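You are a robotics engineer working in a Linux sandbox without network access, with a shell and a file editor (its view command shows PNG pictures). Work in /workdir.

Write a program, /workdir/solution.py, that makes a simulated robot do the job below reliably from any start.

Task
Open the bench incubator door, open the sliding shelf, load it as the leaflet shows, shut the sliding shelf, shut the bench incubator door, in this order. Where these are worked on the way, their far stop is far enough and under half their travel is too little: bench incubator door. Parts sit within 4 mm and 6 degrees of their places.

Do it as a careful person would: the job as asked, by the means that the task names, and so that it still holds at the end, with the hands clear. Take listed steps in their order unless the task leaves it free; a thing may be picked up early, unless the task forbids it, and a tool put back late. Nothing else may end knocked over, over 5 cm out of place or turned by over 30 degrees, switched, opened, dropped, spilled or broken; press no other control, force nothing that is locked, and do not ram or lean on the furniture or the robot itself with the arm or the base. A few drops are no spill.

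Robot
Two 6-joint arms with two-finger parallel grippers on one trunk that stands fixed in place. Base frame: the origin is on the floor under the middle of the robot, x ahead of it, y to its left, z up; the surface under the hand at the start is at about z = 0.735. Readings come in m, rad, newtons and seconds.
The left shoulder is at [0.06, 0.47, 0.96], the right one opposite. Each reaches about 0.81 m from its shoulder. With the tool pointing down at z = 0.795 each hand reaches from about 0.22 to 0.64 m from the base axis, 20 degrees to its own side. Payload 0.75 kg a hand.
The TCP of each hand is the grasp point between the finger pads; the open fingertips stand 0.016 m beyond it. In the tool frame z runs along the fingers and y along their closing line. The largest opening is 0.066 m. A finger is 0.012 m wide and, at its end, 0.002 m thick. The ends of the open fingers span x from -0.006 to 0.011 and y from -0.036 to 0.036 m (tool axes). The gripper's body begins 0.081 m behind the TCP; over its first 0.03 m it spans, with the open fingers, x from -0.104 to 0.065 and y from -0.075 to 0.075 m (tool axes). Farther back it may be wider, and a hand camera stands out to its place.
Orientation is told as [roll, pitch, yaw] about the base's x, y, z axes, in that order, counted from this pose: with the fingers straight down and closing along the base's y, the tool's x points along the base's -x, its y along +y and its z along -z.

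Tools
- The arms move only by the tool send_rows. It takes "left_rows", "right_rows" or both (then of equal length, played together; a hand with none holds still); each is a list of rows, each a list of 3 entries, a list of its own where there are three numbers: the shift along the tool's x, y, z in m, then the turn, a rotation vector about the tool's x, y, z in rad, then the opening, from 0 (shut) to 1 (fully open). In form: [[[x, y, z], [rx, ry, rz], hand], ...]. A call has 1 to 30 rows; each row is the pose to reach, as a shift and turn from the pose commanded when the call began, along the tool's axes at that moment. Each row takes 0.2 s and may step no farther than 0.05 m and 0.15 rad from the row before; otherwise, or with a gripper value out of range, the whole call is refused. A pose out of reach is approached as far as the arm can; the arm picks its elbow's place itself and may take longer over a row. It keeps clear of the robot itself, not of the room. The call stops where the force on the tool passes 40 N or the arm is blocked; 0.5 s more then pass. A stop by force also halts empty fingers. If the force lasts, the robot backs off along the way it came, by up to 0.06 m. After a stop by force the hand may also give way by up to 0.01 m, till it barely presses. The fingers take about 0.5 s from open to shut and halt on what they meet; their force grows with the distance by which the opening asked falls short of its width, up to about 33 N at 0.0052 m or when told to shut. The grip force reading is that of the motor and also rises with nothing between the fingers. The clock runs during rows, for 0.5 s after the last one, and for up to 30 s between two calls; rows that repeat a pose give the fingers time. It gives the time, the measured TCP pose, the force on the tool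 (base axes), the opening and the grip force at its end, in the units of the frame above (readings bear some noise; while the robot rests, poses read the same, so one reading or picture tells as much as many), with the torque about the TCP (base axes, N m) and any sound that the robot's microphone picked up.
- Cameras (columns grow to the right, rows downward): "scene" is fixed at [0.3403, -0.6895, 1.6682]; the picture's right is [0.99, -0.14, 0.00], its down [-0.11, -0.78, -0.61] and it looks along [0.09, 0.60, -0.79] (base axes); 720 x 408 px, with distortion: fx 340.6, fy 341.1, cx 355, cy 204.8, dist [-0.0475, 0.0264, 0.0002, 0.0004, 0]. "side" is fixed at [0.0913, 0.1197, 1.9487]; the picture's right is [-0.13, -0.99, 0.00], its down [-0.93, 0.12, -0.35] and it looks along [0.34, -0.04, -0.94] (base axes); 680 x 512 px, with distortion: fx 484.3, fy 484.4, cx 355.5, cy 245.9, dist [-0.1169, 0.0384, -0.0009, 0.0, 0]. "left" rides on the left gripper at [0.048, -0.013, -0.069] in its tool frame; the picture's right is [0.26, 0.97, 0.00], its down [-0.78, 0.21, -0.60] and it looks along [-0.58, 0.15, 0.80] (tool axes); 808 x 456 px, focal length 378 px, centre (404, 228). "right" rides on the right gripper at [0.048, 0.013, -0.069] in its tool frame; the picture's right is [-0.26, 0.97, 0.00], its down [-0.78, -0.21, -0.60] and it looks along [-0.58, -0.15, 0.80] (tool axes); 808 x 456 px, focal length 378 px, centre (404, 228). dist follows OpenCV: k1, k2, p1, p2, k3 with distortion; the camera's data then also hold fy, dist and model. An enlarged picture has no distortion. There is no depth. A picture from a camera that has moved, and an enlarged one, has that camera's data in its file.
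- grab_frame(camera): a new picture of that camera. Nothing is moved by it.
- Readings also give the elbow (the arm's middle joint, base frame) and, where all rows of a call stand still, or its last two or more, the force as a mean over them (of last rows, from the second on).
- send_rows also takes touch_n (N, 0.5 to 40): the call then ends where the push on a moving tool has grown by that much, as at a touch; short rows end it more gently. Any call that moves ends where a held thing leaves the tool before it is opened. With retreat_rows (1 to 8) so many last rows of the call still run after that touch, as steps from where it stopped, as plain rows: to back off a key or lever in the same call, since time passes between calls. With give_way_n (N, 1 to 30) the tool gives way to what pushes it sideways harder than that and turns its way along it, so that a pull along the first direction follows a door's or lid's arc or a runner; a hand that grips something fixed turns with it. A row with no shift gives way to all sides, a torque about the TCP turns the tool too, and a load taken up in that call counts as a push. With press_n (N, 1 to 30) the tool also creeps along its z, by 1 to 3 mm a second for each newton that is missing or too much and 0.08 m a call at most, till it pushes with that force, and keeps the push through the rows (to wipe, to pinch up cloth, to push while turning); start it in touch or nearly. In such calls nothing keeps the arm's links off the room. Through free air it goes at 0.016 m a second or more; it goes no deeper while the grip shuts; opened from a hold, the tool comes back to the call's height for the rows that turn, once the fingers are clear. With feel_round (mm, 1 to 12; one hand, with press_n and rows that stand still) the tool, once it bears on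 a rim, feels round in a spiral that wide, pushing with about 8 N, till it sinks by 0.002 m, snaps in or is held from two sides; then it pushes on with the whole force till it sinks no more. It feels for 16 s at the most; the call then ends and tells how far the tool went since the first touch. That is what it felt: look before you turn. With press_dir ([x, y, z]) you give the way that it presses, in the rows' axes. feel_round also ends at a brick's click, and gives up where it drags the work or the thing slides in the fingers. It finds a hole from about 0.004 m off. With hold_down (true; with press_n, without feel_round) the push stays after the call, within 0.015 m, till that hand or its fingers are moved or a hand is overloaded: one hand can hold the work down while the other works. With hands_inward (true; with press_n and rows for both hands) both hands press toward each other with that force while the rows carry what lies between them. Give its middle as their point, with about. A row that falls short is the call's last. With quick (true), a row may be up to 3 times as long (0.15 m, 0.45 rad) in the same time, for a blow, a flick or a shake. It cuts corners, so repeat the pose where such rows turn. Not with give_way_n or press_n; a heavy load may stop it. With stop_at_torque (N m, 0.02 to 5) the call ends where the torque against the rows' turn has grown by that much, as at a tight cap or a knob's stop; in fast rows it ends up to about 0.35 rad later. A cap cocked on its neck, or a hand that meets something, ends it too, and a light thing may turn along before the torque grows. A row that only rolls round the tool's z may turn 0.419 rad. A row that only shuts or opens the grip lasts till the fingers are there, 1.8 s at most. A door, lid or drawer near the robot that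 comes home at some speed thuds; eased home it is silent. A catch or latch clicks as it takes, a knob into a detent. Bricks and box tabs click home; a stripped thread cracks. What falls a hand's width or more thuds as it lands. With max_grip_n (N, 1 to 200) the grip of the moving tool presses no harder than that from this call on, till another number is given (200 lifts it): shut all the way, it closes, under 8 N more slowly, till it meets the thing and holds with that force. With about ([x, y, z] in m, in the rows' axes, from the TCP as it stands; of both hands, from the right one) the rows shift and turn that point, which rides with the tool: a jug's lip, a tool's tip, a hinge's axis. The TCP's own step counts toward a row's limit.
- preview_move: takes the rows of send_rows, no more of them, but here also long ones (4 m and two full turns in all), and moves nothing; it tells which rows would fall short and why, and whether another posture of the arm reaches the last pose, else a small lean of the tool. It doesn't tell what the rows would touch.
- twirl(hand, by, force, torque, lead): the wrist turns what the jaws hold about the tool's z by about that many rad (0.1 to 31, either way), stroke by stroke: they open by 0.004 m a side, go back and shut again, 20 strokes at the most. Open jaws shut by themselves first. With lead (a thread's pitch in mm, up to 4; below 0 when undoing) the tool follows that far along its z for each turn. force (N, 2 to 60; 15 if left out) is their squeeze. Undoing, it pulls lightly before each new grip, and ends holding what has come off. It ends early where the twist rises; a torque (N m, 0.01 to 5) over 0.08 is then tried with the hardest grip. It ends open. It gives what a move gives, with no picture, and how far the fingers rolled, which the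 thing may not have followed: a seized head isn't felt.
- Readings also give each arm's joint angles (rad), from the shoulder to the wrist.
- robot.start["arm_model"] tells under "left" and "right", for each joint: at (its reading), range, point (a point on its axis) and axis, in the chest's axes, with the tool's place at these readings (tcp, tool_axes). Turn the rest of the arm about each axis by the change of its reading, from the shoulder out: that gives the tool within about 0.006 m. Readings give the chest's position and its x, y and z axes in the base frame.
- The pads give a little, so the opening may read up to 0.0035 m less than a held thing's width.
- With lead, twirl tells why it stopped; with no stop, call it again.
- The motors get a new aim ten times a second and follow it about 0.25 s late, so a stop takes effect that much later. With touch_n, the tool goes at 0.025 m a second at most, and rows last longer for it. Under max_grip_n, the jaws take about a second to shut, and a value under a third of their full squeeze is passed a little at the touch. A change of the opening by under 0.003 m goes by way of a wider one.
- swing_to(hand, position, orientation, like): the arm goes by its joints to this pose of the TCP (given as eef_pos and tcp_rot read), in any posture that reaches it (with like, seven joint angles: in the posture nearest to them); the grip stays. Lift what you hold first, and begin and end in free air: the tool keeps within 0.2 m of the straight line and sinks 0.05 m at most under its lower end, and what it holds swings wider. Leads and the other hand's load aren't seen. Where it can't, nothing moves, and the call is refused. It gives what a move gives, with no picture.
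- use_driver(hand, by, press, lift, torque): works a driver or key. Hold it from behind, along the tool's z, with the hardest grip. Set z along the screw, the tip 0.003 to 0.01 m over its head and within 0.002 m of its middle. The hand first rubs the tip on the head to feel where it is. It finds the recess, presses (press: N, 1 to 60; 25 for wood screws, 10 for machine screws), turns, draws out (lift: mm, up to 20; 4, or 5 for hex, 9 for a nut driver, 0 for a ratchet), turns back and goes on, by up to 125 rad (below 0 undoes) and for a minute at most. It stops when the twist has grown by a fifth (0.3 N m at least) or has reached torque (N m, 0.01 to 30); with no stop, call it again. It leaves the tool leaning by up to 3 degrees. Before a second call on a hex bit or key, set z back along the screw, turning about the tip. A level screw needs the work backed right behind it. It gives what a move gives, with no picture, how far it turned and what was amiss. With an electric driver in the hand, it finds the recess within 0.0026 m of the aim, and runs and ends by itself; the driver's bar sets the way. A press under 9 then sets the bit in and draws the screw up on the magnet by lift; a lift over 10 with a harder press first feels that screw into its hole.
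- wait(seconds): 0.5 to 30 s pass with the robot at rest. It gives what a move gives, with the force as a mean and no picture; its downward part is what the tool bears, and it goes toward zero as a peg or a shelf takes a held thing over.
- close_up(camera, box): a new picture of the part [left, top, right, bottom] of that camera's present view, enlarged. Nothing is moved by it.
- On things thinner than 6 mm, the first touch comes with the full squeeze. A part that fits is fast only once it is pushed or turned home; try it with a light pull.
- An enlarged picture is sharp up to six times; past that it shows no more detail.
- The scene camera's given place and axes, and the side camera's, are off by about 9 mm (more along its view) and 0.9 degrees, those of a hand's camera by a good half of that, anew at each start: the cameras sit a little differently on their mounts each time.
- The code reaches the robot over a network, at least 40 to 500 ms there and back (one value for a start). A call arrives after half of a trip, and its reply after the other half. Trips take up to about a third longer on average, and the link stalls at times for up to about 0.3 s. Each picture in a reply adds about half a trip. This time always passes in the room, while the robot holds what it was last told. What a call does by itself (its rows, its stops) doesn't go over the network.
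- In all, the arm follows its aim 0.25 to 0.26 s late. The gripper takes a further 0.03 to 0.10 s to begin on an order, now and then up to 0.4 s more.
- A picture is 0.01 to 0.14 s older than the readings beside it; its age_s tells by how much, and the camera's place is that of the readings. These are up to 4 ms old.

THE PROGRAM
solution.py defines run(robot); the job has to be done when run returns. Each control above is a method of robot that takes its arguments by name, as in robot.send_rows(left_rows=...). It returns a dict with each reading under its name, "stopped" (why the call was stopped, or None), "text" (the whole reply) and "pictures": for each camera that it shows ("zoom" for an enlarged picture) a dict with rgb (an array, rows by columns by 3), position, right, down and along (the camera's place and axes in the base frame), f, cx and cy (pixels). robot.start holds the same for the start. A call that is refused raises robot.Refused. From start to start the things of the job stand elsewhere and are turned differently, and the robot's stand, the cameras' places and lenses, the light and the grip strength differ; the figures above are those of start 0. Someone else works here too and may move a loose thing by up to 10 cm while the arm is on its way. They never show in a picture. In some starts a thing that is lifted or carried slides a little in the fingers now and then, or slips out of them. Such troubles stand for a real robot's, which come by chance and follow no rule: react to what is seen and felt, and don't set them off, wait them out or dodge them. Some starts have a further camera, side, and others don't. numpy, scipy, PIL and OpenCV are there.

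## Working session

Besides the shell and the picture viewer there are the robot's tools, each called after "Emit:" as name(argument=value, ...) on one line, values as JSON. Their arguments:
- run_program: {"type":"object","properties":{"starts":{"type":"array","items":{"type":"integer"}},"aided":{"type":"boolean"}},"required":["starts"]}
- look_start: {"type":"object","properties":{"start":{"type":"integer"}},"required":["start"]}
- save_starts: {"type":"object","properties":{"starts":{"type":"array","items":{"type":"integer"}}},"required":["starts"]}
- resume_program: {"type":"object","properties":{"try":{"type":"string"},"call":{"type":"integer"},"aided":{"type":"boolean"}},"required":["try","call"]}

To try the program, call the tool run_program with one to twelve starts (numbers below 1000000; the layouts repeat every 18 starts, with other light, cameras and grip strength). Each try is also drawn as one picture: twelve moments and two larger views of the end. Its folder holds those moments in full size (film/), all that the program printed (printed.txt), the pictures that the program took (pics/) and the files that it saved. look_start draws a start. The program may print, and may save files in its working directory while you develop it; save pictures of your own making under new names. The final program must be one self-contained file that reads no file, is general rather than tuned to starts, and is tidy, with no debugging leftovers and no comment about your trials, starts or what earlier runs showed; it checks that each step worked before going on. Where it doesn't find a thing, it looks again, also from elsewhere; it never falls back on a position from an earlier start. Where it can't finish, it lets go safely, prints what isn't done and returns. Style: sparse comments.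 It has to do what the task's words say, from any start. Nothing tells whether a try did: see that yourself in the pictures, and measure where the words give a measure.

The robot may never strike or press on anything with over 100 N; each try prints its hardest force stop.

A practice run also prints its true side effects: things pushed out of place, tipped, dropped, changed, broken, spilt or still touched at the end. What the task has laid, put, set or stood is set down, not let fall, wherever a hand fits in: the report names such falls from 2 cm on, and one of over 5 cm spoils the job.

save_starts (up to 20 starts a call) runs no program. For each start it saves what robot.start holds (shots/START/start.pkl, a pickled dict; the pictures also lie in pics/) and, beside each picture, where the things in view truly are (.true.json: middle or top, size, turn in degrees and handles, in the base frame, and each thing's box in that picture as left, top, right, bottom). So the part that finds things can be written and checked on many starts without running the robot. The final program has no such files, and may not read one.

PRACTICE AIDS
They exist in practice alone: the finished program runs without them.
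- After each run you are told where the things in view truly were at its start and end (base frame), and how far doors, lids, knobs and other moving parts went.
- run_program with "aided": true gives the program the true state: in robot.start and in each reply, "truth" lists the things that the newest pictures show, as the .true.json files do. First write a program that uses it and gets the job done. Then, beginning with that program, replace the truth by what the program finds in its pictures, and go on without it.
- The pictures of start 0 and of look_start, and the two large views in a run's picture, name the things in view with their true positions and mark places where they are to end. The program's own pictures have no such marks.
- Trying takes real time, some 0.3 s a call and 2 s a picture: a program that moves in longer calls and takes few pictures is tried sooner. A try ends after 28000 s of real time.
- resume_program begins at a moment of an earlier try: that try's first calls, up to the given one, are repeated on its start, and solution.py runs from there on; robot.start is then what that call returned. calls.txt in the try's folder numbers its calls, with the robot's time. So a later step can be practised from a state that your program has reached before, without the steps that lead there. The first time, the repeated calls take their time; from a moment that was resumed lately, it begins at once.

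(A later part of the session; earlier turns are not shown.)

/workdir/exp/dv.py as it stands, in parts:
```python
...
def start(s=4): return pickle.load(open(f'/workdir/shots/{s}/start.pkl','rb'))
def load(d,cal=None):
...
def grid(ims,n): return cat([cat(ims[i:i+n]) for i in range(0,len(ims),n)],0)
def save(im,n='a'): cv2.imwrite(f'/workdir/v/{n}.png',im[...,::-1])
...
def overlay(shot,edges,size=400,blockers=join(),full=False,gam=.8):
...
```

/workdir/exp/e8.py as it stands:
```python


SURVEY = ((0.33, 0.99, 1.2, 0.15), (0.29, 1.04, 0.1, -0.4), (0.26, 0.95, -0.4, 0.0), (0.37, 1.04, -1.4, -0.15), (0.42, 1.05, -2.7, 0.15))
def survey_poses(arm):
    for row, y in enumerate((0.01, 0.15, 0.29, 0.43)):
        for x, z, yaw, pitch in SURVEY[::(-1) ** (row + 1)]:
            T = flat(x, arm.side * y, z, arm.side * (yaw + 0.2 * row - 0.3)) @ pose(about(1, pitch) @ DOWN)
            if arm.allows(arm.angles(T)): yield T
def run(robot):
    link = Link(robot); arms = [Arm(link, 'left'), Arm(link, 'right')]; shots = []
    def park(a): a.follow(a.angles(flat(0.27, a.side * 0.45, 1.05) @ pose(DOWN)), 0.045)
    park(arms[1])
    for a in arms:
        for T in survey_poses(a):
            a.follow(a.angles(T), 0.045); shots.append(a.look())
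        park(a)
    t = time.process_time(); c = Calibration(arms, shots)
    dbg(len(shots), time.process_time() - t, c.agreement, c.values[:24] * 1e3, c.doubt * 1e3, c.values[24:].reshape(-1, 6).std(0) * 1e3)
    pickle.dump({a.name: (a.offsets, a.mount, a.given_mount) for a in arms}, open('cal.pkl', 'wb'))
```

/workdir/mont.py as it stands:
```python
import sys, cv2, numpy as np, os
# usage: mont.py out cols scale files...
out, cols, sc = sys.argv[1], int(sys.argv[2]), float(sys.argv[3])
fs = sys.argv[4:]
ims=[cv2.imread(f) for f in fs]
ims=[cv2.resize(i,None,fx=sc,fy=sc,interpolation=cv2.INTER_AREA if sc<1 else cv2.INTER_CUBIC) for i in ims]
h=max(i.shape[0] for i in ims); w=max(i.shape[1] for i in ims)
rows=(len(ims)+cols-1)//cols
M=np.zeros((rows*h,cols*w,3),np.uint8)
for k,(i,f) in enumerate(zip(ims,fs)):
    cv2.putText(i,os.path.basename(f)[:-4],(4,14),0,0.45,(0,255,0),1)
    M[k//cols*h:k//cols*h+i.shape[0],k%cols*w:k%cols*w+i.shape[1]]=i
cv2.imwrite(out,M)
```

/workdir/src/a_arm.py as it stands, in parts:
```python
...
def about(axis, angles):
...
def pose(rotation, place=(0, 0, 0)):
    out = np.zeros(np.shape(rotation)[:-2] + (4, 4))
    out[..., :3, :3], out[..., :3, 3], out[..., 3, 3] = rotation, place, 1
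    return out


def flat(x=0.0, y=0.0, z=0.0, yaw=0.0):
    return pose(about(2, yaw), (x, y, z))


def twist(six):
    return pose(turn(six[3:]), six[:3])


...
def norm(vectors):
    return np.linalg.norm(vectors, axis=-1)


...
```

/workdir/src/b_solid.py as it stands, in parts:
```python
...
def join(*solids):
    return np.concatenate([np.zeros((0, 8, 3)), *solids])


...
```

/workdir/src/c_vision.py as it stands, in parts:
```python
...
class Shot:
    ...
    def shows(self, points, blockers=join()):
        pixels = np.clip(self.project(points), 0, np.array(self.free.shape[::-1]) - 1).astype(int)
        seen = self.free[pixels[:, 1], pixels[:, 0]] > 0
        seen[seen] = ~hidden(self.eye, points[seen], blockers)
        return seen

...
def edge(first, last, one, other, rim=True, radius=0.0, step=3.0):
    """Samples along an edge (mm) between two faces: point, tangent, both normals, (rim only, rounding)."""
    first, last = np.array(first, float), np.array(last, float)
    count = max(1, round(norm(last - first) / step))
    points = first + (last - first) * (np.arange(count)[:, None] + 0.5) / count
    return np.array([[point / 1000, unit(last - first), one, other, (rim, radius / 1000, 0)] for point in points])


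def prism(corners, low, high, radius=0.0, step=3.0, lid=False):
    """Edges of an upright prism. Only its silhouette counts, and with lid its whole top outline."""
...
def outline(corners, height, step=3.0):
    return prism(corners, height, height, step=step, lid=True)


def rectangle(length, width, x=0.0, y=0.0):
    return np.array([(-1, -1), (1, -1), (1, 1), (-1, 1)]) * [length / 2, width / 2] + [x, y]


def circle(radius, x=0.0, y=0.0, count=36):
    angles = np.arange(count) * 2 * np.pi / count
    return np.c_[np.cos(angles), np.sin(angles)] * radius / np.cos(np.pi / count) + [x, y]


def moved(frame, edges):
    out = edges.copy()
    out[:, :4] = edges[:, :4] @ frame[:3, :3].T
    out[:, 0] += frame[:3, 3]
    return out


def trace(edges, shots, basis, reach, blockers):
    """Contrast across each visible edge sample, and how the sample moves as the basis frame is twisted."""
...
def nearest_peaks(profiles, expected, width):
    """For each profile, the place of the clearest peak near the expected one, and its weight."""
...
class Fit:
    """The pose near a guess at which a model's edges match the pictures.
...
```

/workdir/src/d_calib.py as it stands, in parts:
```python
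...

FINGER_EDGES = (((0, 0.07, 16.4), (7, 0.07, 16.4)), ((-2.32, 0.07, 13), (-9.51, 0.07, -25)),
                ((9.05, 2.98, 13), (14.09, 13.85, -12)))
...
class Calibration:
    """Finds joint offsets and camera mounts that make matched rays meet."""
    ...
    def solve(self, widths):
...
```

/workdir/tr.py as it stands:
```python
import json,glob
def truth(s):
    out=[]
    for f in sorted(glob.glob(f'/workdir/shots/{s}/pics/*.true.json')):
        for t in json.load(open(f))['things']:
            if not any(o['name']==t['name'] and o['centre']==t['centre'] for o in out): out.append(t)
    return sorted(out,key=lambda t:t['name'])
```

```bash
cd /workdir && python3 - <<'E'
import re
s=open('src/d_calib.py').read()
a=s.index('FINGER_EDGES'); b=s.index('FAULTS')
s=s[:a]+'''FINGER_EDGES = (((0, 0, 15.55), (7, 0.1, 15.8)), ((-2.3, 0.17, 13), (-15.7, 3.8, -25)),
                ((9.02, 2.6, 13), (14.01, 13.63, -12)))
'''+s[b:]
open('src/d_calib.py','w').write(s)
E
cat > exp/recal.py <<'E'
exec(open('/workdir/exp/dv.py').read())
for d in sys.argv[1:]:
    A,S=load(d,cal='none')
    c=Calibration(A,S)
    print(d,c.values[:24]*1e3)
    pickle.dump({a.name: (a.offsets, a.mount, a.given_mount) for a in A}, open(glob.glob(f'/workdir/runs/{d}')[0]+'/cal.pkl', 'wb'))
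E
python3 exp/recal.py 015_start2 015_start4 015_start13 015_start7; python3 mont.py v/a.png 6 0.36 shots/{0..17}/pics/*scene.png; python3 -c "
import tr,json
for t in tr.truth(4): print(t)" | cut -c1-420 | head -20
```

```text
fingers left 0.95 [ 0.26  0.06  0.01  0.17 -0.26  1.57]
fingers right 0.95 [ 0.22 -0.86  0.02 -0.17 -0.01  0.11]
015_start2 [ 14.27  -7.33  -2.49 -26.78  17.68 -29.04  -4.75  -2.16  11.96  -4.51  -2.24  -6.01  -0.03  -3.94  -3.03  15.8  -13.19  30.46  -0.05  -1.62  -3.97   2.14  -2.83  -0.62]
fingers left 0.94 [ 0.35  0.06  0.49  0.06 -0.42  5.11]
fingers right 0.95 [ 0.03  0.29  0.01 -0.1   0.    1.29]
015_start4 [-10.59  -1.17  -2.78  17.57 -21.01  11.32   0.47   1.3    2.88  -7.44   1.88  -6.38  -9.41  -3.83   0.87  19.65 -10.02   7.17   0.45   0.06  -2.61  -0.28  -0.8   -2.1 ]
fingers left 0.94 [-0.18 -0.05  0.08  0.43 -0.49  3.01]
fingers right 0.96 [-0.36  0.42 -0.49  0.03  0.02  4.11]
015_start13 [ 11.51   3.39 -10.3  -24.8   -4.38   4.56  -0.09   4.76  12.99  -2.37   5.58  -0.15 -13.13  -5.84   7.97  47.71 -43.71 -28.32  -5.59  -1.22   5.06   6.89   1.95  -5.25]
fingers left 0.91 [-0.35  0.36  0.74  0.25 -0.81  8.42]
fingers right 0.91 [-0.4   0.29 -1.01 -0.39  0.52 -9.07]
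015_start7 [  1.1    0.36   0.47   5.    12.61  37.53  -3.11   3.73   4.93   4.76  -3.87 -12.85 -19.4    1.72   0.38  61.36  -0.28 -40.58  -0.11   0.59  -7.82 -10.17  -9.21   5.88]
{'name': 'bench incubator door', 'centre': [0.498, 0.061, 0.871], 'handles': [[0.458, 0.19, 0.88]], 'moves': 'turns', 'axis': [0.0, 0.0, 1.0], 'pivot': [0.506, -0.12, 0.735], 'now': 0.0, 'shut_open': [0.0, 150.0], 'box': [30, 183, 474, 359]}
{'name': 'blue-capped flask', 'centre': [0.324, 0.371, 0.772], 'size': [0.05, 0.095, 0.026], 'yaw': -94.0, 'tilt': 0, 'foot_top_z': [0.759, 0.785], 'box': [626, 22, 754, 149]}
{'name': 'blue-capped flask', 'centre': [0.452, 0.455, 0.772], 'size': [0.05, 0.095, 0.026], 'yaw': -92.0, 'tilt': 0, 'foot_top_z': [0.759, 0.785], 'box': [636, 183, 721, 256]}
{'name': 'blue-capped flask', 'centre': [0.45, 0.372, 0.772], 'size': [0.05, 0.095, 0.026], 'yaw': 99.0, 'tilt': 0, 'foot_top_z': [0.759, 0.785], 'box': [581, 160, 658, 226]}
{'name': 'dish carrier', 'centre': [0.505, -0.228, 0.752], 'size': [0.086, 0.128, 0.034], 'yaw': 42.0, 'tilt': 0, 'foot_top_z': [0.735, 0.769], 'box': [0, 28, 92, 123]}
{'name': 'orange-capped flask', 'centre': [0.328, 0.451, 0.772], 'size': [0.05, 0.095, 0.026], 'yaw': -90.0, 'tilt': 0, 'foot_top_z': [0.759, 0.785], 'box': [699, 55, 808, 172]}
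{'name': 'orange-capped flask', 'centre': [0.324, 0.285, 0.772], 'size': [0.05, 0.095, 0.026], 'yaw': -88.0, 'tilt': 0, 'foot_top_z': [0.759, 0.785], 'box': [543, 0, 651, 126]}
{'name': 'orange-capped flask', 'centre': [0.449, 0.295, 0.772], 'size': [0.05, 0.095, 0.026], 'yaw': -93.0, 'tilt': 0, 'foot_top_z': [0.759, 0.785], 'box': [497, 144, 579, 232]}
{'name': 'sliding shelf', 'centre': [0.628, 0.047, 0.824], 'handles': [[0.524, 0.081, 0.841]], 'moves': 'slides', 'axis': [-1.0, 0.0, 0.0], 'now': 0.0, 'shut_open': [0.0, 0.235], 'box': [196, 226, 401, 312]}
{'name': 'small culture dish', 'centre': [0.352, -0.025, 0.741], 'size': [0.039, 0.039, 0.012], 'yaw': -68.0, 'tilt': 0, 'foot_top_z': [0.735, 0.747], 'box': [197, 0, 242, 15]}
{'name': 'small culture dish', 'centre': [0.411, -0.348, 0.741], 'size': [0.039, 0.039, 0.012], 'yaw': -27.0, 'tilt': 0, 'foot_top_z': [0.735, 0.747]}
{'name': 'small culture dish', 'centre': [0.288, -0.282, 0.741], 'size': [0.039, 0.039, 0.012], 'yaw': -40.0, 'tilt': 0, 'foot_top_z': [0.735, 0.747]}
{'name': 'small culture dish', 'centre': [0.486, -0.395, 0.741], 'size': [0.039, 0.039, 0.012], 'yaw': 15.0, 'tilt': 0, 'foot_top_z': [0.735, 0.747]}
{'name': 'temperature logger', 'centre': [0.329, -0.396, 0.745], 'size': [0.05, 0.03, 0.02], 'yaw': -68.0, 'tilt': 0, 'foot_top_z': [0.735, 0.755]}
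{'name': 'wick pan', 'centre': [0.383, 0.086, 0.747], 'size': [0.13, 0.05, 0.024], 'yaw': -58.0, 'tilt': 0, 'foot_top_z': [0.735, 0.759], 'box': [267, 6, 427, 115]}
```

View /workdir/v/a.png

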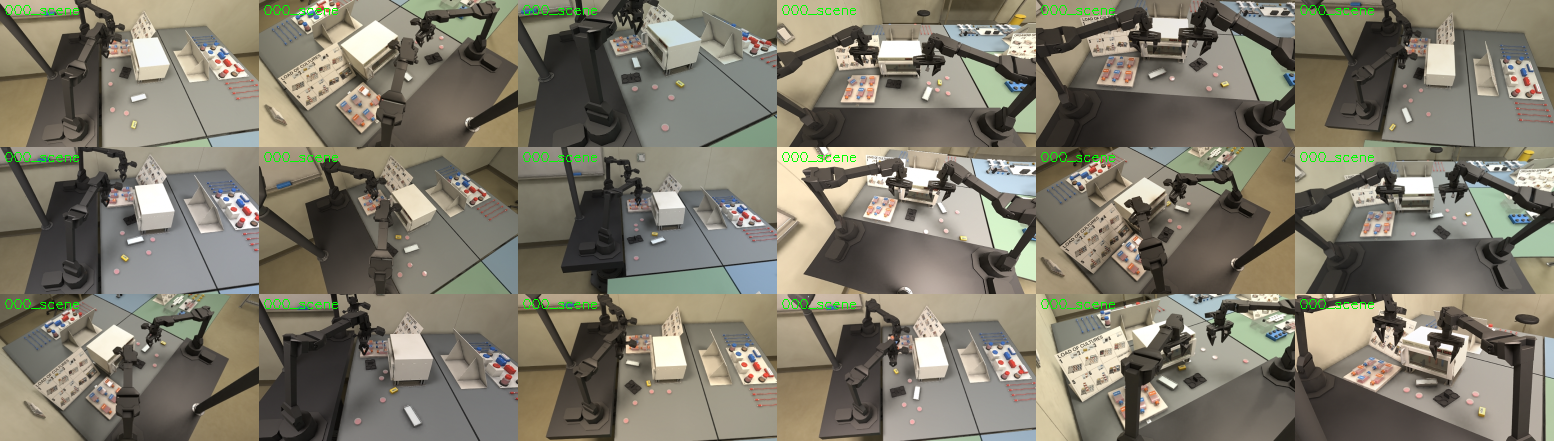

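```bash
cd /workdir
cat > /tmp/m.py <<'E'
exec(open('/workdir/exp/dv.py').read())
LYING = pose(about(1, -np.pi / 2), (0, 0, 0.015))
RINGS = [(x, y) for x in (42.3, -42.3) for y in (-22, 22)]
M=dict(
flask=np.concatenate([prism(rectangle(72,50),0,26), outline(rectangle(26,40,15.5),26.2,2), moved(LYING,prism(circle(10.7),43,59,lid=True,step=2))]),
pan=np.concatenate([prism(rectangle(130,50),0,24,lid=True), outline(rectangle(120,40),21)]),
logger=prism(rectangle(50,30),0,20,2,step=2),
carrier=np.concatenate([prism(rectangle(128,86),0,4),prism(rectangle(6,38),4,34,lid=True)]),
dish=np.concatenate([prism(circle(19.5),0,12,lid=True), outline(circle(16.5),4)]))
def kind(t):
    for k in M:
        if k in t['name'].split()[-1]: return k
def tframe(t):
    k=kind(t); F=flat(*t['centre'][:2],t['foot_top_z'][0],np.radians(t['yaw']))
    if k=='flask': F=F@flat(yaw=np.pi/2)@flat(0.0115)
    if k=='carrier': F=F@flat(yaw=np.pi/2)
    return F
def truths(S):
    T={}
    for s in S:
        for t in s.truth or []:
            if kind(t): T[(t['name'],tuple(t['centre']))]=t
    return sorted(T.values(),key=kind)
E
cp /tmp/m.py exp/m.py; cat > /tmp/t.py <<'E'
exec(open('/workdir/exp/m.py').read())
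for st in (2,4,13,7):
  A,S=load(f'015_start{st}')
  for t in truths(S):
    k=kind(t); F=tframe(t); out=[]
    for a in A:
        sh=[s for s in S if s.arm is a and s.shows(moved(F,M[k])[:,0]).mean()>.7 and norm(s.eye-F[:3,3])<.5]
        if not sh: out.append(' '*44); continue
        f=Fit(M[k],F,sh,[.006,.006,.003*(len(sh)>1),0,0,.1*(k!='dish')]); d=(f.frame[:3,3]-F[:3,3])*1e3
        out.append(f'{len(sh):2d} sup {f.support:.2f} d {d[0]:5.1f} {d[1]:5.1f} {d[2]:5.1f} yaw {np.degrees(f.change[5]):5.1f}   ')
    if st in(2,4) or k!='flask': print(st,k[:5].ljust(6),*out)
E
time python3 /tmp/t.py
```

```text
2 carri   2 sup 0.71 d   2.3  -0.0   2.1 yaw   0.2     5 sup 0.71 d   2.3   1.3   3.6 yaw   0.2   
2 dish                                                11 sup 0.56 d   2.7   2.5   2.3 yaw   0.0   
2 dish                                                 6 sup 0.54 d   3.6   1.5   2.4 yaw   0.0   
2 dish                                                 5 sup 0.56 d   2.1   1.6   1.5 yaw  -0.0   
2 dish                                                 8 sup 0.56 d   3.4   2.5   2.4 yaw   0.0   
2 flask   7 sup 0.61 d  -1.3   1.1   1.7 yaw   0.5                                                
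2 flask   7 sup 0.62 d  -1.6   1.3   1.8 yaw   0.6                                                
2 flask   7 sup 0.59 d  -0.1   0.9   1.6 yaw   0.5                                                
2 flask   8 sup 0.67 d  -2.2   2.0   3.1 yaw   0.8                                                
2 flask   7 sup 0.64 d  -0.8   2.1   2.8 yaw   0.4                                                
2 flask   9 sup 0.65 d  -0.4   1.5   2.5 yaw   0.1     1 sup 0.54 d   3.1   5.1  -0.0 yaw  -0.6   
2 logge                                                6 sup 0.62 d   2.7   3.2   2.7 yaw  -0.1   
2 pan     7 sup 0.58 d   0.8   1.0   1.5 yaw   0.6     2 sup 0.68 d   1.2   2.8   1.5 yaw   0.6   
4 carri   1 sup 0.72 d   6.1  -3.4   0.0 yaw  -0.1     8 sup 0.63 d   3.4  -0.3   2.7 yaw  -0.2   
4 dish    4 sup 0.63 d   4.1  -0.2   1.5 yaw   0.0     5 sup 0.55 d   4.2   0.1   1.2 yaw  -0.0   
4 dish                                                10 sup 0.53 d   2.5   0.3   1.4 yaw   0.0   
4 dish                                                 8 sup 0.54 d   2.2   0.7   1.1 yaw   0.0   
4 dish                                                 7 sup 0.53 d   2.2  -0.2   1.5 yaw   0.0   
4 flask   6 sup 0.61 d   5.4   0.7   0.1 yaw   0.2                                                
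4 flask   6 sup 0.60 d   4.6   0.1   0.6 yaw  -0.1                                                
4 flask   8 sup 0.61 d   4.2  -0.2   0.7 yaw  -0.2                                                
4 flask   6 sup 0.65 d   5.0   0.2   0.6 yaw  -0.2                                                
4 flask   7 sup 0.56 d   5.9   0.3   1.2 yaw  -0.3                                                
4 flask   8 sup 0.63 d   4.4  -0.1   1.0 yaw  -0.4                                                
4 logge                                                8 sup 0.60 d   1.8   0.0   1.0 yaw   0.5   
4 pan     5 sup 0.63 d   4.3   0.2   1.0 yaw  -0.0     2 sup 0.59 d   4.8   0.7   0.2 yaw   0.0   
13 carri   7 sup 0.68 d   4.3  -0.2   1.2 yaw   0.5     1 sup 0.68 d   5.5   2.8  -0.0 yaw   0.3   
13 dish    5 sup 0.57 d   5.5   0.7  -0.3 yaw  -0.0     7 sup 0.56 d   5.2   2.3   0.7 yaw   0.0   
13 dish                                                 8 sup 0.54 d   5.3   2.2   1.1 yaw  -0.0   
13 dish    1 sup 0.59 d   5.1   2.1  -0.0 yaw   0.0    10 sup 0.55 d   5.2   2.4   0.5 yaw  -0.0   
13 dish    7 sup 0.57 d   5.2   0.5  -0.0 yaw   0.0     6 sup 0.56 d   5.0   1.9   0.5 yaw  -0.0   
13 logge   2 sup 0.69 d   6.5  -0.1  -1.7 yaw   0.6     8 sup 0.62 d   5.3   1.7  -0.0 yaw  -0.2   
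13 pan                                                  3 sup 0.64 d   6.3   3.2  -2.4 yaw  -0.1   
7 carri                                                6 sup 0.64 d  -1.2   1.7   1.5 yaw   0.3   
7 dish                                                 4 sup 0.57 d  -1.1   1.1  -0.6 yaw  -0.0   
7 dish                                                 7 sup 0.53 d  -1.3   0.8   0.3 yaw  -0.0   
7 dish                                                 8 sup 0.55 d  -0.9   1.9  -0.0 yaw  -0.0   
7 dish    2 sup 0.60 d  -1.9   0.4  -0.6 yaw   0.0     8 sup 0.56 d  -2.0   1.0  -0.6 yaw  -0.0   
7 logge   2 sup 0.74 d  -0.6   0.2  -0.2 yaw  -1.5    10 sup 0.62 d  -0.9   1.2  -0.3 yaw   0.2   
7 pan     1 sup 0.49 d  -1.0   2.0   0.0 yaw  -0.5    10 sup 0.58 d  -1.5   1.0  -0.9 yaw  -0.2   
real	0m5.423s
user	0m8.735s
sys	0m0.208s
```

```bash
cd /workdir && cat > /tmp/t.py <<'E'
exec(open('/workdir/exp/m.py').read())
ims=[]
for st in (2,4,13,7):
  A,S=load(f'015_start{st}')
  print(st,A[0].shoulder*1e3,A[1].shoulder*1e3,A[0].link.robot.start['chest axes'])
  for yr in ((-300,0),(0,300)):
    E=edge((0,yr[0],0),(0,yr[1],0),(0,0,1),(1,0,0),False,0,6); F=flat(.178,0,.833)
    sh=[s for s in S if s.shows(moved(F,E)[:,0]).mean()>.2]
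    f=Fit(E,F,sh,[.01,0,.01,0,0,0]); print(st,len(sh),f.support,f.frame[:3,3]*1e3)
    F=flat(.178,0,.77)
    g=Fit(E,F,sh,[.01,0,.01,0,0,0]); print('    low',g.support,g.frame[:3,3]*1e3)
    sh.sort(key=lambda s:-s.shows(moved(F,E)[:,0]).mean())
    ims+=[overlay(s,np.r_[moved(f.frame,E),moved(g.frame,E)],400,full=True,gam=.5) for s in sh[:2]]
save(grid(ims,4))
E
time python3 /tmp/t.py
```

```text
2 [ 60.  470.1 960. ] [  60.  -469.9  960. ] [[1.0, 0.0004, 0.0], [-0.0004, 1.0, 0.0], [0.0, 0.0, 1.0]]
2 9 0.7298812961927619 [178.34   0.   836.05]
    low 0.678224938330641 [178.48  -0.   772.05]
2 9 0.6873147205740938 [177.19   0.   836.51]
    low 0.6892250456528006 [177.41   0.   772.81]
4 [ 60.1 470.  959.9] [  60.1 -470.   959.9] [[1.0, 0.0, 0.0], [0.0, 1.0, 0.0], [0.0, 0.0, 1.0]]
4 9 0.7915828906166457 [179.73  -0.   835.25]
    low 0.6917274610702489 [180.13  -0.   772.69]
4 9 0.7983638144827374 [180.88  -0.   835.48]
    low 0.7439447464761599 [181.64   0.   773.01]
13 [ 59.9 470.  960.2] [  59.9 -470.   960.2] [[1.0, 0.0, 0.0], [0.0, 1.0, 0.0], [0.0, 0.0, 1.0]]
13 9 0.6964101739443624 [182.83  -0.   836.48]
    low 0.6410167774757416 [182.19  -0.   771.99]
13 8 0.7003146297983597 [182.36  -0.   836.22]
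    low 0.724065617895734 [182.36  -0.   773.08]
7 [ 60.1 469.9 960. ] [  60.1 -470.1  960. ] [[1.0, 0.0004, 0.0], [-0.0004, 1.0, 0.0], [0.0, 0.0, 1.0]]
7 11 0.7536462441048176 [176.36   0.   836.18]
    low 0.6343783084861883 [175.29   0.   771.3 ]
7 8 0.7564120362943217 [175.85  -0.   835.57]
    low 0.7141307462539916 [175.81  -0.   772.39]
real	0m4.210s
user	0m4.958s
sys	0m0.195s
```

View /workdir/v/a.png

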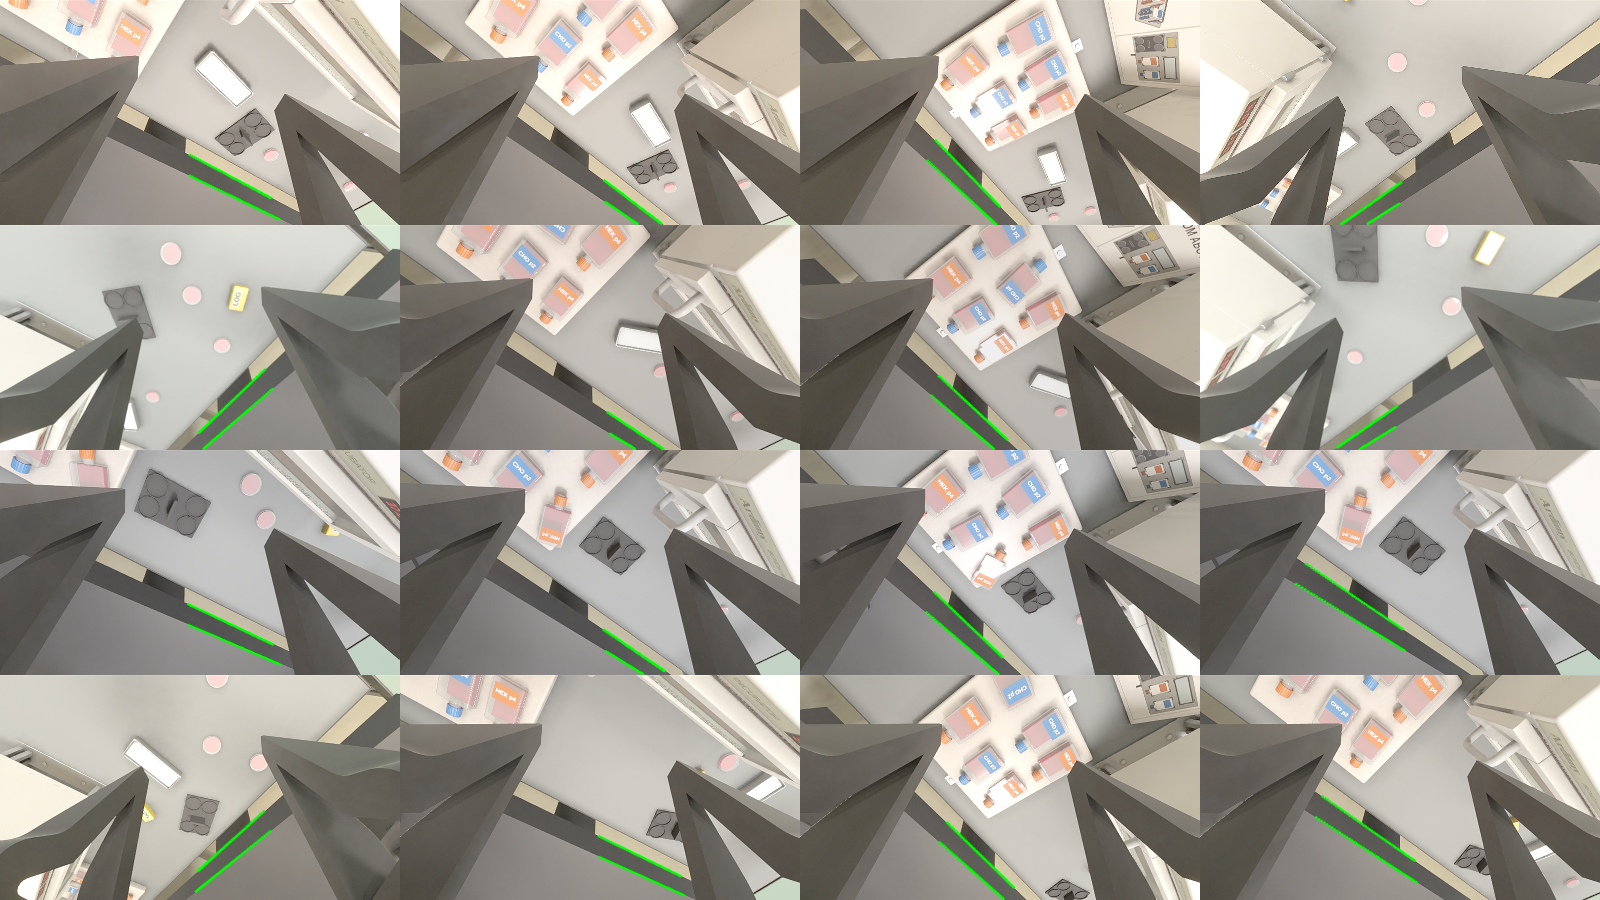

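```bash
cd /workdir
cat > /tmp/t.py <<'E'
exec(open('/workdir/exp/m.py').read())
A,S=load('006_start4',cal='/workdir/runs/015_start4/cal.pkl'); ims=[]
for i,s in enumerate(S[:13]):
    for t in truths([s]):
        k=kind(t); F=flat(.0035)@tframe(t)
        v=s.shows(moved(F,M[k])[:,0]).mean(); d=norm(s.eye-F[:3,3])
        if v>.8 and d<.22:
            f=Fit(M[k],F,[s],[.006,.006,0,0,0,.1*(k!='dish')]); print(i,k,round(d,3),round(f.support,2))
            ims.append((k,d,overlay(s,moved(f.frame,M[k])[::2],520)))
sel=[]
for k,n in (('dish',2),('flask',1),('pan',1),('logger',1),('carrier',1)):
    sel+=[x[2] for x in sorted([x for x in ims if x[0]==k],key=lambda x:x[1])[:n]]
save(grid(sel,3))
E
time python3 /tmp/t.py
```

```text
3 flask 0.198 0.47
4 flask 0.219 0.56
4 flask 0.169 0.52
5 flask 0.173 0.66
6 logger 0.146 0.86
7 logger 0.144 0.78
8 dish 0.172 0.57
9 dish 0.171 0.46
10 carrier 0.206 0.58
11 carrier 0.208 0.48
real	0m1.368s
user	0m1.846s
sys	0m0.125s
```

View /workdir/v/a.png

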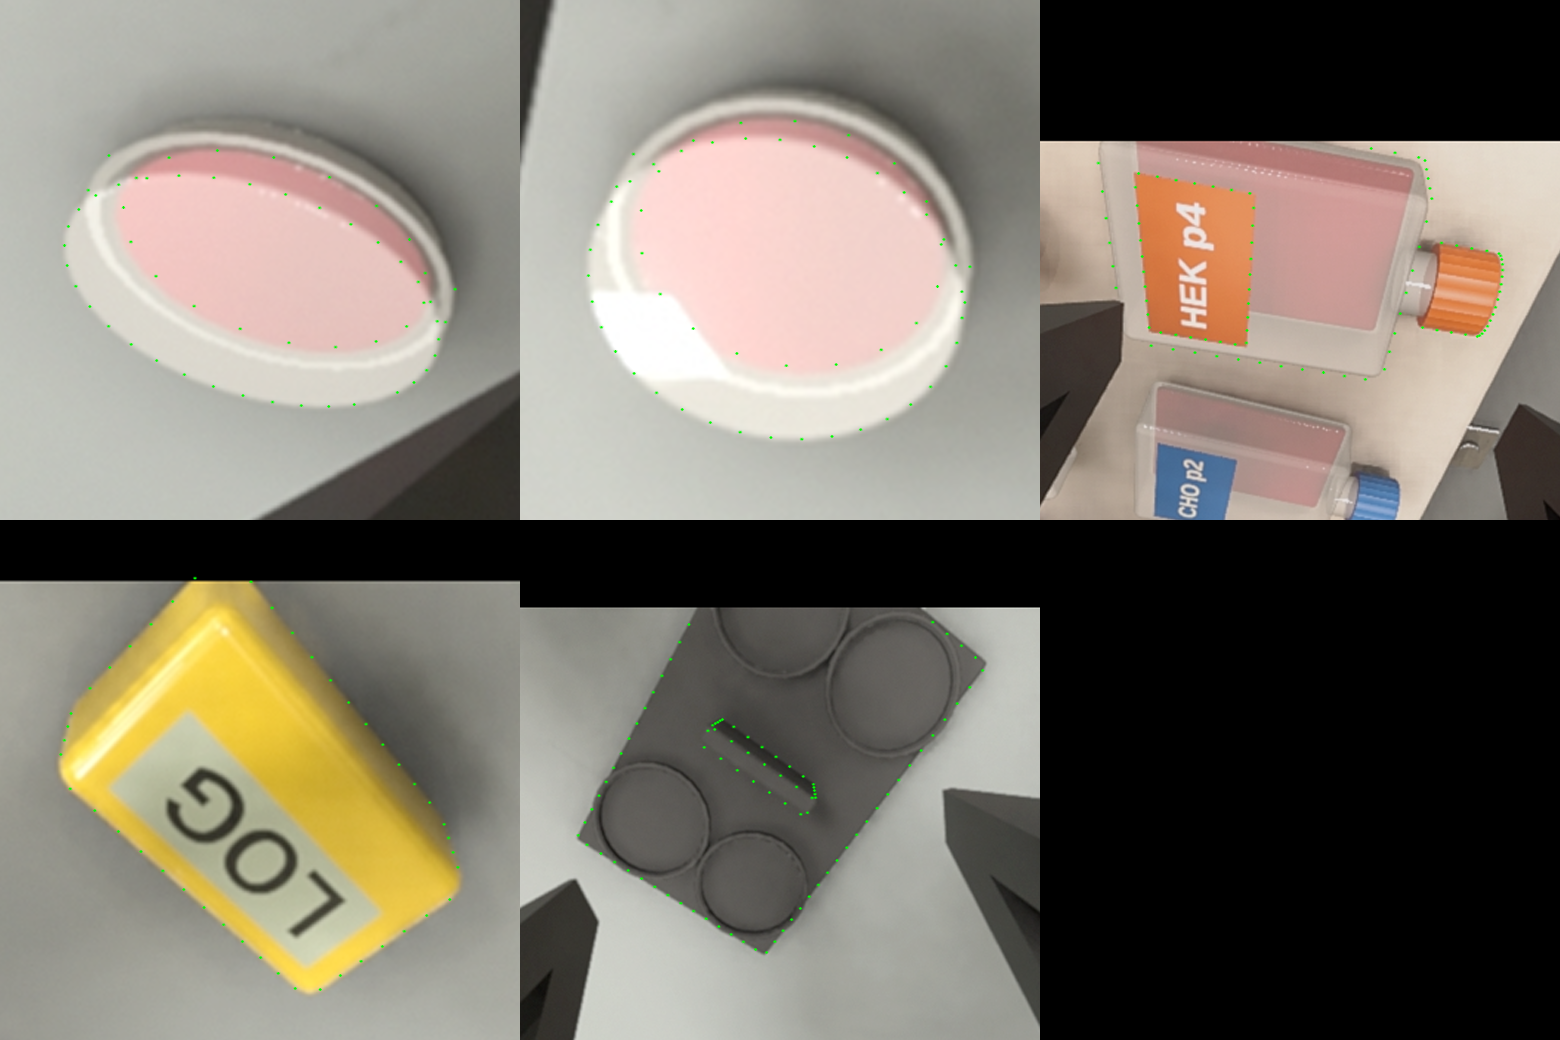

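```bash
cd /workdir && cat > exp/opt.py <<'E'
def refit(edges,F,shots,free,blockers=join(),width=1.0):
    profiles,effects=trace(moved(F,edges),shots,F,5,blockers); step=np.zeros(6); prior=np.diag(9/(np.array(free)+1e-7)**2)
    for w in (2,1.5,width,width):
        pl,we=nearest_peaks(profiles,effects@step,w); step=np.linalg.solve(effects.T*we@effects+prior,effects.T*we@pl)
    return F@twist(step),nearest_peaks(profiles,effects@step,width)[1].mean()
def optimise(model,P,inst,free,steps=(1,.5,.25,.12)):
    def score(P,keep=False):
        E=model(**P); tot=0
        for it in inst:
            F,s=refit(E,it[0],it[1],free,*it[2:]); tot+=s
            if keep: it[0]=F
        return tot/len(inst)
    for st in steps:
        score(P,True); best=score(P,True)
        for k in P:
            for sg in (1,-1):
                ok=False
                while True:
                    Q={**P,k:round(P[k]+sg*st,2)}; s=score(Q)
                    if s>best+1e-4: best,P,ok=s,Q,True
                    else: break
                if ok: break
        print(round(best,3),P,flush=True)
    return P
E
cat > /tmp/t.py <<'E'
exec(open('/workdir/exp/m.py').read()); exec(open('/workdir/exp/opt.py').read())
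C=np.concatenate
MM=dict(
flask=(lambda r,lx,ll,lw,lz,cr,c0,c1,cz,qx,qy,q0,q1:C([prism(rectangle(72,50),0,26,r,5), outline(rectangle(ll,lw,lx),lz,3), moved(pose(about(1,-np.pi/2),(0,0,cz/1e3)),prism(circle(cr,count=24),c0,c1,step=2)),prism(rectangle(qx,qy),q0,q1,step=5)]),dict(r=2,lx=15.5,ll=26,lw=40,lz=26.2,cr=10.7,c0=43,c1=59,cz=15,qx=66,qy=44,q0=1.5,q1=9.5)),
pan=(lambda r,a,b,c,ia,ib:C([prism(rectangle(130,50),0,24,r,5), outline(rectangle(a,b),c,5), outline(rectangle(ia,ib),24,5)]),dict(r=2,a=120,b=40,c=21,ia=126,ib=46)),
logger=(lambda r,a,b,c,z:C([prism(rectangle(50,30),0,20,r,step=3),outline(rectangle(a,b,0,c),z)]),dict(r=2,a=38,b=15,c=4,z=20.2)),
carrier=(lambda h,fx,fy,rx,ry,r0,r1,rh:C([prism(rectangle(128,86),0,h,step=5),prism(rectangle(fx,fy),4,34),*[outline(circle(r,x*rx,y*ry,18),rh,9) for r in (r0,r1) for x in (1,-1) for y in (1,-1)]]),dict(h=4,fx=6,fy=38,rx=42.3,ry=22,r0=20.3,r1=22,rh=7)),
dish=(lambda R,l0,r,m0,m1:C([prism(circle(R),l0,12,step=4), prism(circle(r),m0,m1,step=4)]),dict(R=19.5,l0=6,r=17,m0=1,m1=4.5)))
D=[load(f'015_start{st}')[1] for st in (4,13,7)]+[load('006_start4',cal='/workdir/runs/015_start4/cal.pkl')[1][:13]]
for k in sys.argv[1:]:
    model,P=MM[k]; E=model(**P); inst=[]
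    for S in D:
        for t in truths(S):
            if kind(t)!=k: continue
            F=tframe(t)
            for h in ('left','right'):
                sh=[s for s in S if s.arm.name==h and s.shows(moved(F,E)[:,0]).mean()>.6 and norm(s.eye-F[:3,3])<.4 and any(u['centre']==t['centre'] for u in s.truth)]
                sh.sort(key=lambda s:norm(s.eye-F[:3,3])); sh=sh[:4]
                if len(sh)<2: continue
                f=max([Fit(E,F@flat(yaw=y),sh,[.008,.008,.003,0,0,.1*(k!='dish')]) for y in ((0,np.pi) if k=='logger' else (0,))],key=lambda f:f.support)
                inst.append([f.frame,sh])
    inst.sort(key=lambda it:np.mean([norm(s.eye-it[0][:3,3]) for s in it[1]])); inst=inst[:7]
    print(k,len(inst)); P=optimise(model,P,inst,[.008,.008,.008,0,0,.1*(k!='dish')]); print([round(it[0][2,3]*1e3,1) for it in inst])
    save(cat([overlay(it[1][0],moved(it[0],model(**P)),400) for it in inst[:2]]),k)
E
export OMP_NUM_THREADS=1 OPENBLAS_NUM_THREADS=1; (python3 /tmp/t.py flask pan > /tmp/o1 &  python3 /tmp/t.py logger carrier dish >/tmp/o2; wait); cat /tmp/o1 /tmp/o2; python3 mont.py v/a.png 2 1 v/{flask,pan,logger,carrier,dish}.png
```

```text
Traceback (most recent call last):
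  File "/tmp/t.py", line 17, in <module>
    sh=[s for s in S if s.arm.name==h and s.shows(moved(F,E)[:,0]).mean()>.6 and norm(s.eye-F[:3,3])<.4 and any(u['centre']==t['centre'] for u in s.truth)]
                                                                                                            ~~~^^^^^^^^^^^^^^^^^^^^^^^^^^^^^^^^^^^^^^^^^^^
  File "/tmp/t.py", line 17, in <genexpr>
    sh=[s for s in S if s.arm.name==h and s.shows(moved(F,E)[:,0]).mean()>.6 and norm(s.eye-F[:3,3])<.4 and any(u['centre']==t['centre'] for u in s.truth)]
                                                                                                                ~^^^^^^^^^^
KeyError: 'centre'
Traceback (most recent call last):
  File "/tmp/t.py", line 17, in <module>
    sh=[s for s in S if s.arm.name==h and s.shows(moved(F,E)[:,0]).mean()>.6 and norm(s.eye-F[:3,3])<.4 and any(u['centre']==t['centre'] for u in s.truth)]
                                                                                                            ~~~^^^^^^^^^^^^^^^^^^^^^^^^^^^^^^^^^^^^^^^^^^^
  File "/tmp/t.py", line 17, in <genexpr>
    sh=[s for s in S if s.arm.name==h and s.shows(moved(F,E)[:,0]).mean()>.6 and norm(s.eye-F[:3,3])<.4 and any(u['centre']==t['centre'] for u in s.truth)]
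                                                                                                                ~^^^^^^^^^^
KeyError: 'centre'
[ WARN:0@0.010] global loadsave.cpp:275 findDecoder imread_('v/flask.png'): can't open/read file: check file path/integrity
[ WARN:0@0.010] global loadsave.cpp:275 findDecoder imread_('v/pan.png'): can't open/read file: check file path/integrity
[ WARN:0@0.010] global loadsave.cpp:275 findDecoder imread_('v/logger.png'): can't open/read file: check file path/integrity
[ WARN:0@0.010] global loadsave.cpp:275 findDecoder imread_('v/carrier.png'): can't open/read file: check file path/integrity
[ WARN:0@0.010] global loadsave.cpp:275 findDecoder imread_('v/dish.png'): can't open/read file: check file path/integrity
Traceback (most recent call last):
  File "/workdir/mont.py", line 6, in <module>
    ims=[cv2.resize(i,None,fx=sc,fy=sc,interpolation=cv2.INTER_AREA if sc<1 else cv2.INTER_CUBIC) for i in ims]
         ~~~~~~~~~~^^^^^^^^^^^^^^^^^^^^^^^^^^^^^^^^^^^^^^^^^^^^^^^^^^^^^^^^^^^^^^^^^^^^^^^^^^^^^^
cv2.error: OpenCV(4.12.0) /io/opencv/modules/imgproc/src/resize.cpp:4208: error: (-215:Assertion failed) !ssize.empty() in function 'resize'
```

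View /workdir/v/a.png

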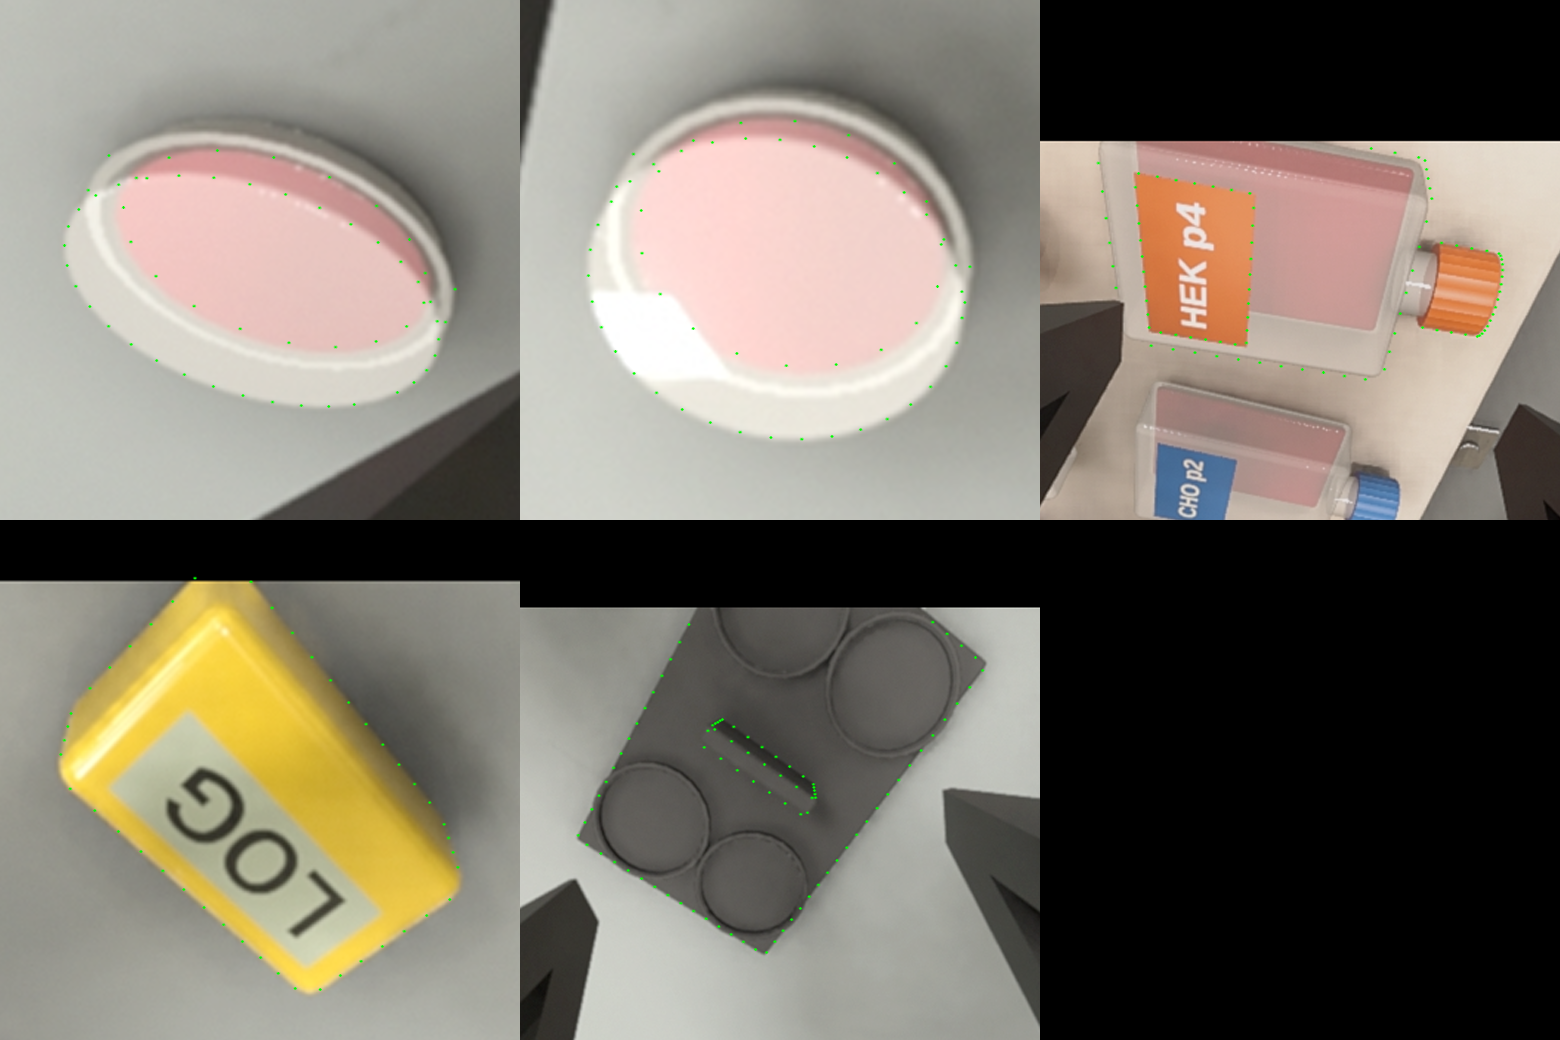

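```bash
cd /workdir && sed -i "s/u\['centre'\]==/u.get('centre')==/" /tmp/t.py; export OMP_NUM_THREADS=1 OPENBLAS_NUM_THREADS=1; (python3 /tmp/t.py flask pan > /tmp/o1 &  python3 /tmp/t.py logger carrier dish >/tmp/o2; wait); cat /tmp/o1 /tmp/o2; python3 mont.py v/a.png 2 1 v/{flask,pan,logger,carrier,dish}.png
```

```text
flask 7
0.586 {'r': 2, 'lx': 15.5, 'll': 26, 'lw': 40, 'lz': 26.2, 'cr': 10.7, 'c0': 43, 'c1': 58, 'cz': 15, 'qx': 66, 'qy': 45, 'q0': 1.5, 'q1': 5.5}
0.615 {'r': 2, 'lx': 15.5, 'll': 26, 'lw': 40, 'lz': 26.7, 'cr': 10.7, 'c0': 43, 'c1': 58, 'cz': 15, 'qx': 66, 'qy': 45.5, 'q0': 2.5, 'q1': 5.0}
0.645 {'r': 2, 'lx': 15.5, 'll': 26, 'lw': 40, 'lz': 26.7, 'cr': 10.45, 'c0': 42.75, 'c1': 58, 'cz': 15.25, 'qx': 66.5, 'qy': 45.75, 'q0': 2.75, 'q1': 4.75}
0.653 {'r': 2, 'lx': 15.38, 'll': 25.88, 'lw': 39.88, 'lz': 26.82, 'cr': 10.45, 'c0': 42.75, 'c1': 58.12, 'cz': 15.13, 'qx': 66.5, 'qy': 45.75, 'q0': 2.75, 'q1': 4.87}
[np.float64(760.0), np.float64(760.1), np.float64(760.3), np.float64(759.1), np.float64(760.0), np.float64(758.7), np.float64(759.9)]
pan 3
0.642 {'r': 5, 'a': 121, 'b': 41, 'c': 22, 'ia': 127, 'ib': 46}
0.651 {'r': 5, 'a': 120.5, 'b': 41, 'c': 22, 'ia': 126.5, 'ib': 46}
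0.654 {'r': 5, 'a': 120.5, 'b': 40.75, 'c': 22.25, 'ia': 126.75, 'ib': 46}
0.658 {'r': 5.12, 'a': 120.5, 'b': 40.75, 'c': 22.25, 'ia': 126.63, 'ib': 45.88}
[np.float64(735.3), np.float64(735.2), np.float64(731.8)]
logger 3
0.604 {'r': 4, 'a': 38, 'b': 16, 'c': 4, 'z': 19.2}
0.667 {'r': 4, 'a': 38, 'b': 15.5, 'c': 4, 'z': 19.7}
0.667 {'r': 3.75, 'a': 38, 'b': 15.5, 'c': 4, 'z': 19.7}
0.673 {'r': 3.87, 'a': 38.12, 'b': 15.5, 'c': 3.88, 'z': 19.7}
[np.float64(737.6), np.float64(736.9), np.float64(735.9)]
carrier 3
0.453 {'h': 3, 'fx': 5, 'fy': 39, 'rx': 43.3, 'ry': 22, 'r0': 20.3, 'r1': 22, 'rh': 6}
0.459 {'h': 3, 'fx': 5, 'fy': 39, 'rx': 43.3, 'ry': 22.5, 'r0': 20.3, 'r1': 22, 'rh': 5.5}
0.471 {'h': 3, 'fx': 5, 'fy': 39, 'rx': 43.05, 'ry': 22.5, 'r0': 20.55, 'r1': 21.75, 'rh': 4.75}
0.473 {'h': 3, 'fx': 4.88, 'fy': 39, 'rx': 42.93, 'ry': 22.62, 'r0': 20.55, 'r1': 21.75, 'rh': 4.75}
[np.float64(737.9), np.float64(736.9), np.float64(737.2)]
dish 7
0.62 {'R': 19.5, 'l0': 6, 'r': 18, 'm0': 2, 'm1': 5.5}
0.626 {'R': 19.5, 'l0': 5.5, 'r': 18, 'm0': 1.5, 'm1': 5.5}
0.651 {'R': 19.25, 'l0': 5.0, 'r': 18, 'm0': 1.75, 'm1': 5.5}
0.657 {'R': 19.25, 'l0': 5.0, 'r': 18, 'm0': 1.63, 'm1': 5.38}
[np.float64(736.5), np.float64(730.2), np.float64(735.3), np.float64(735.6), np.float64(735.6), np.float64(734.5), np.float64(735.6)]
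```

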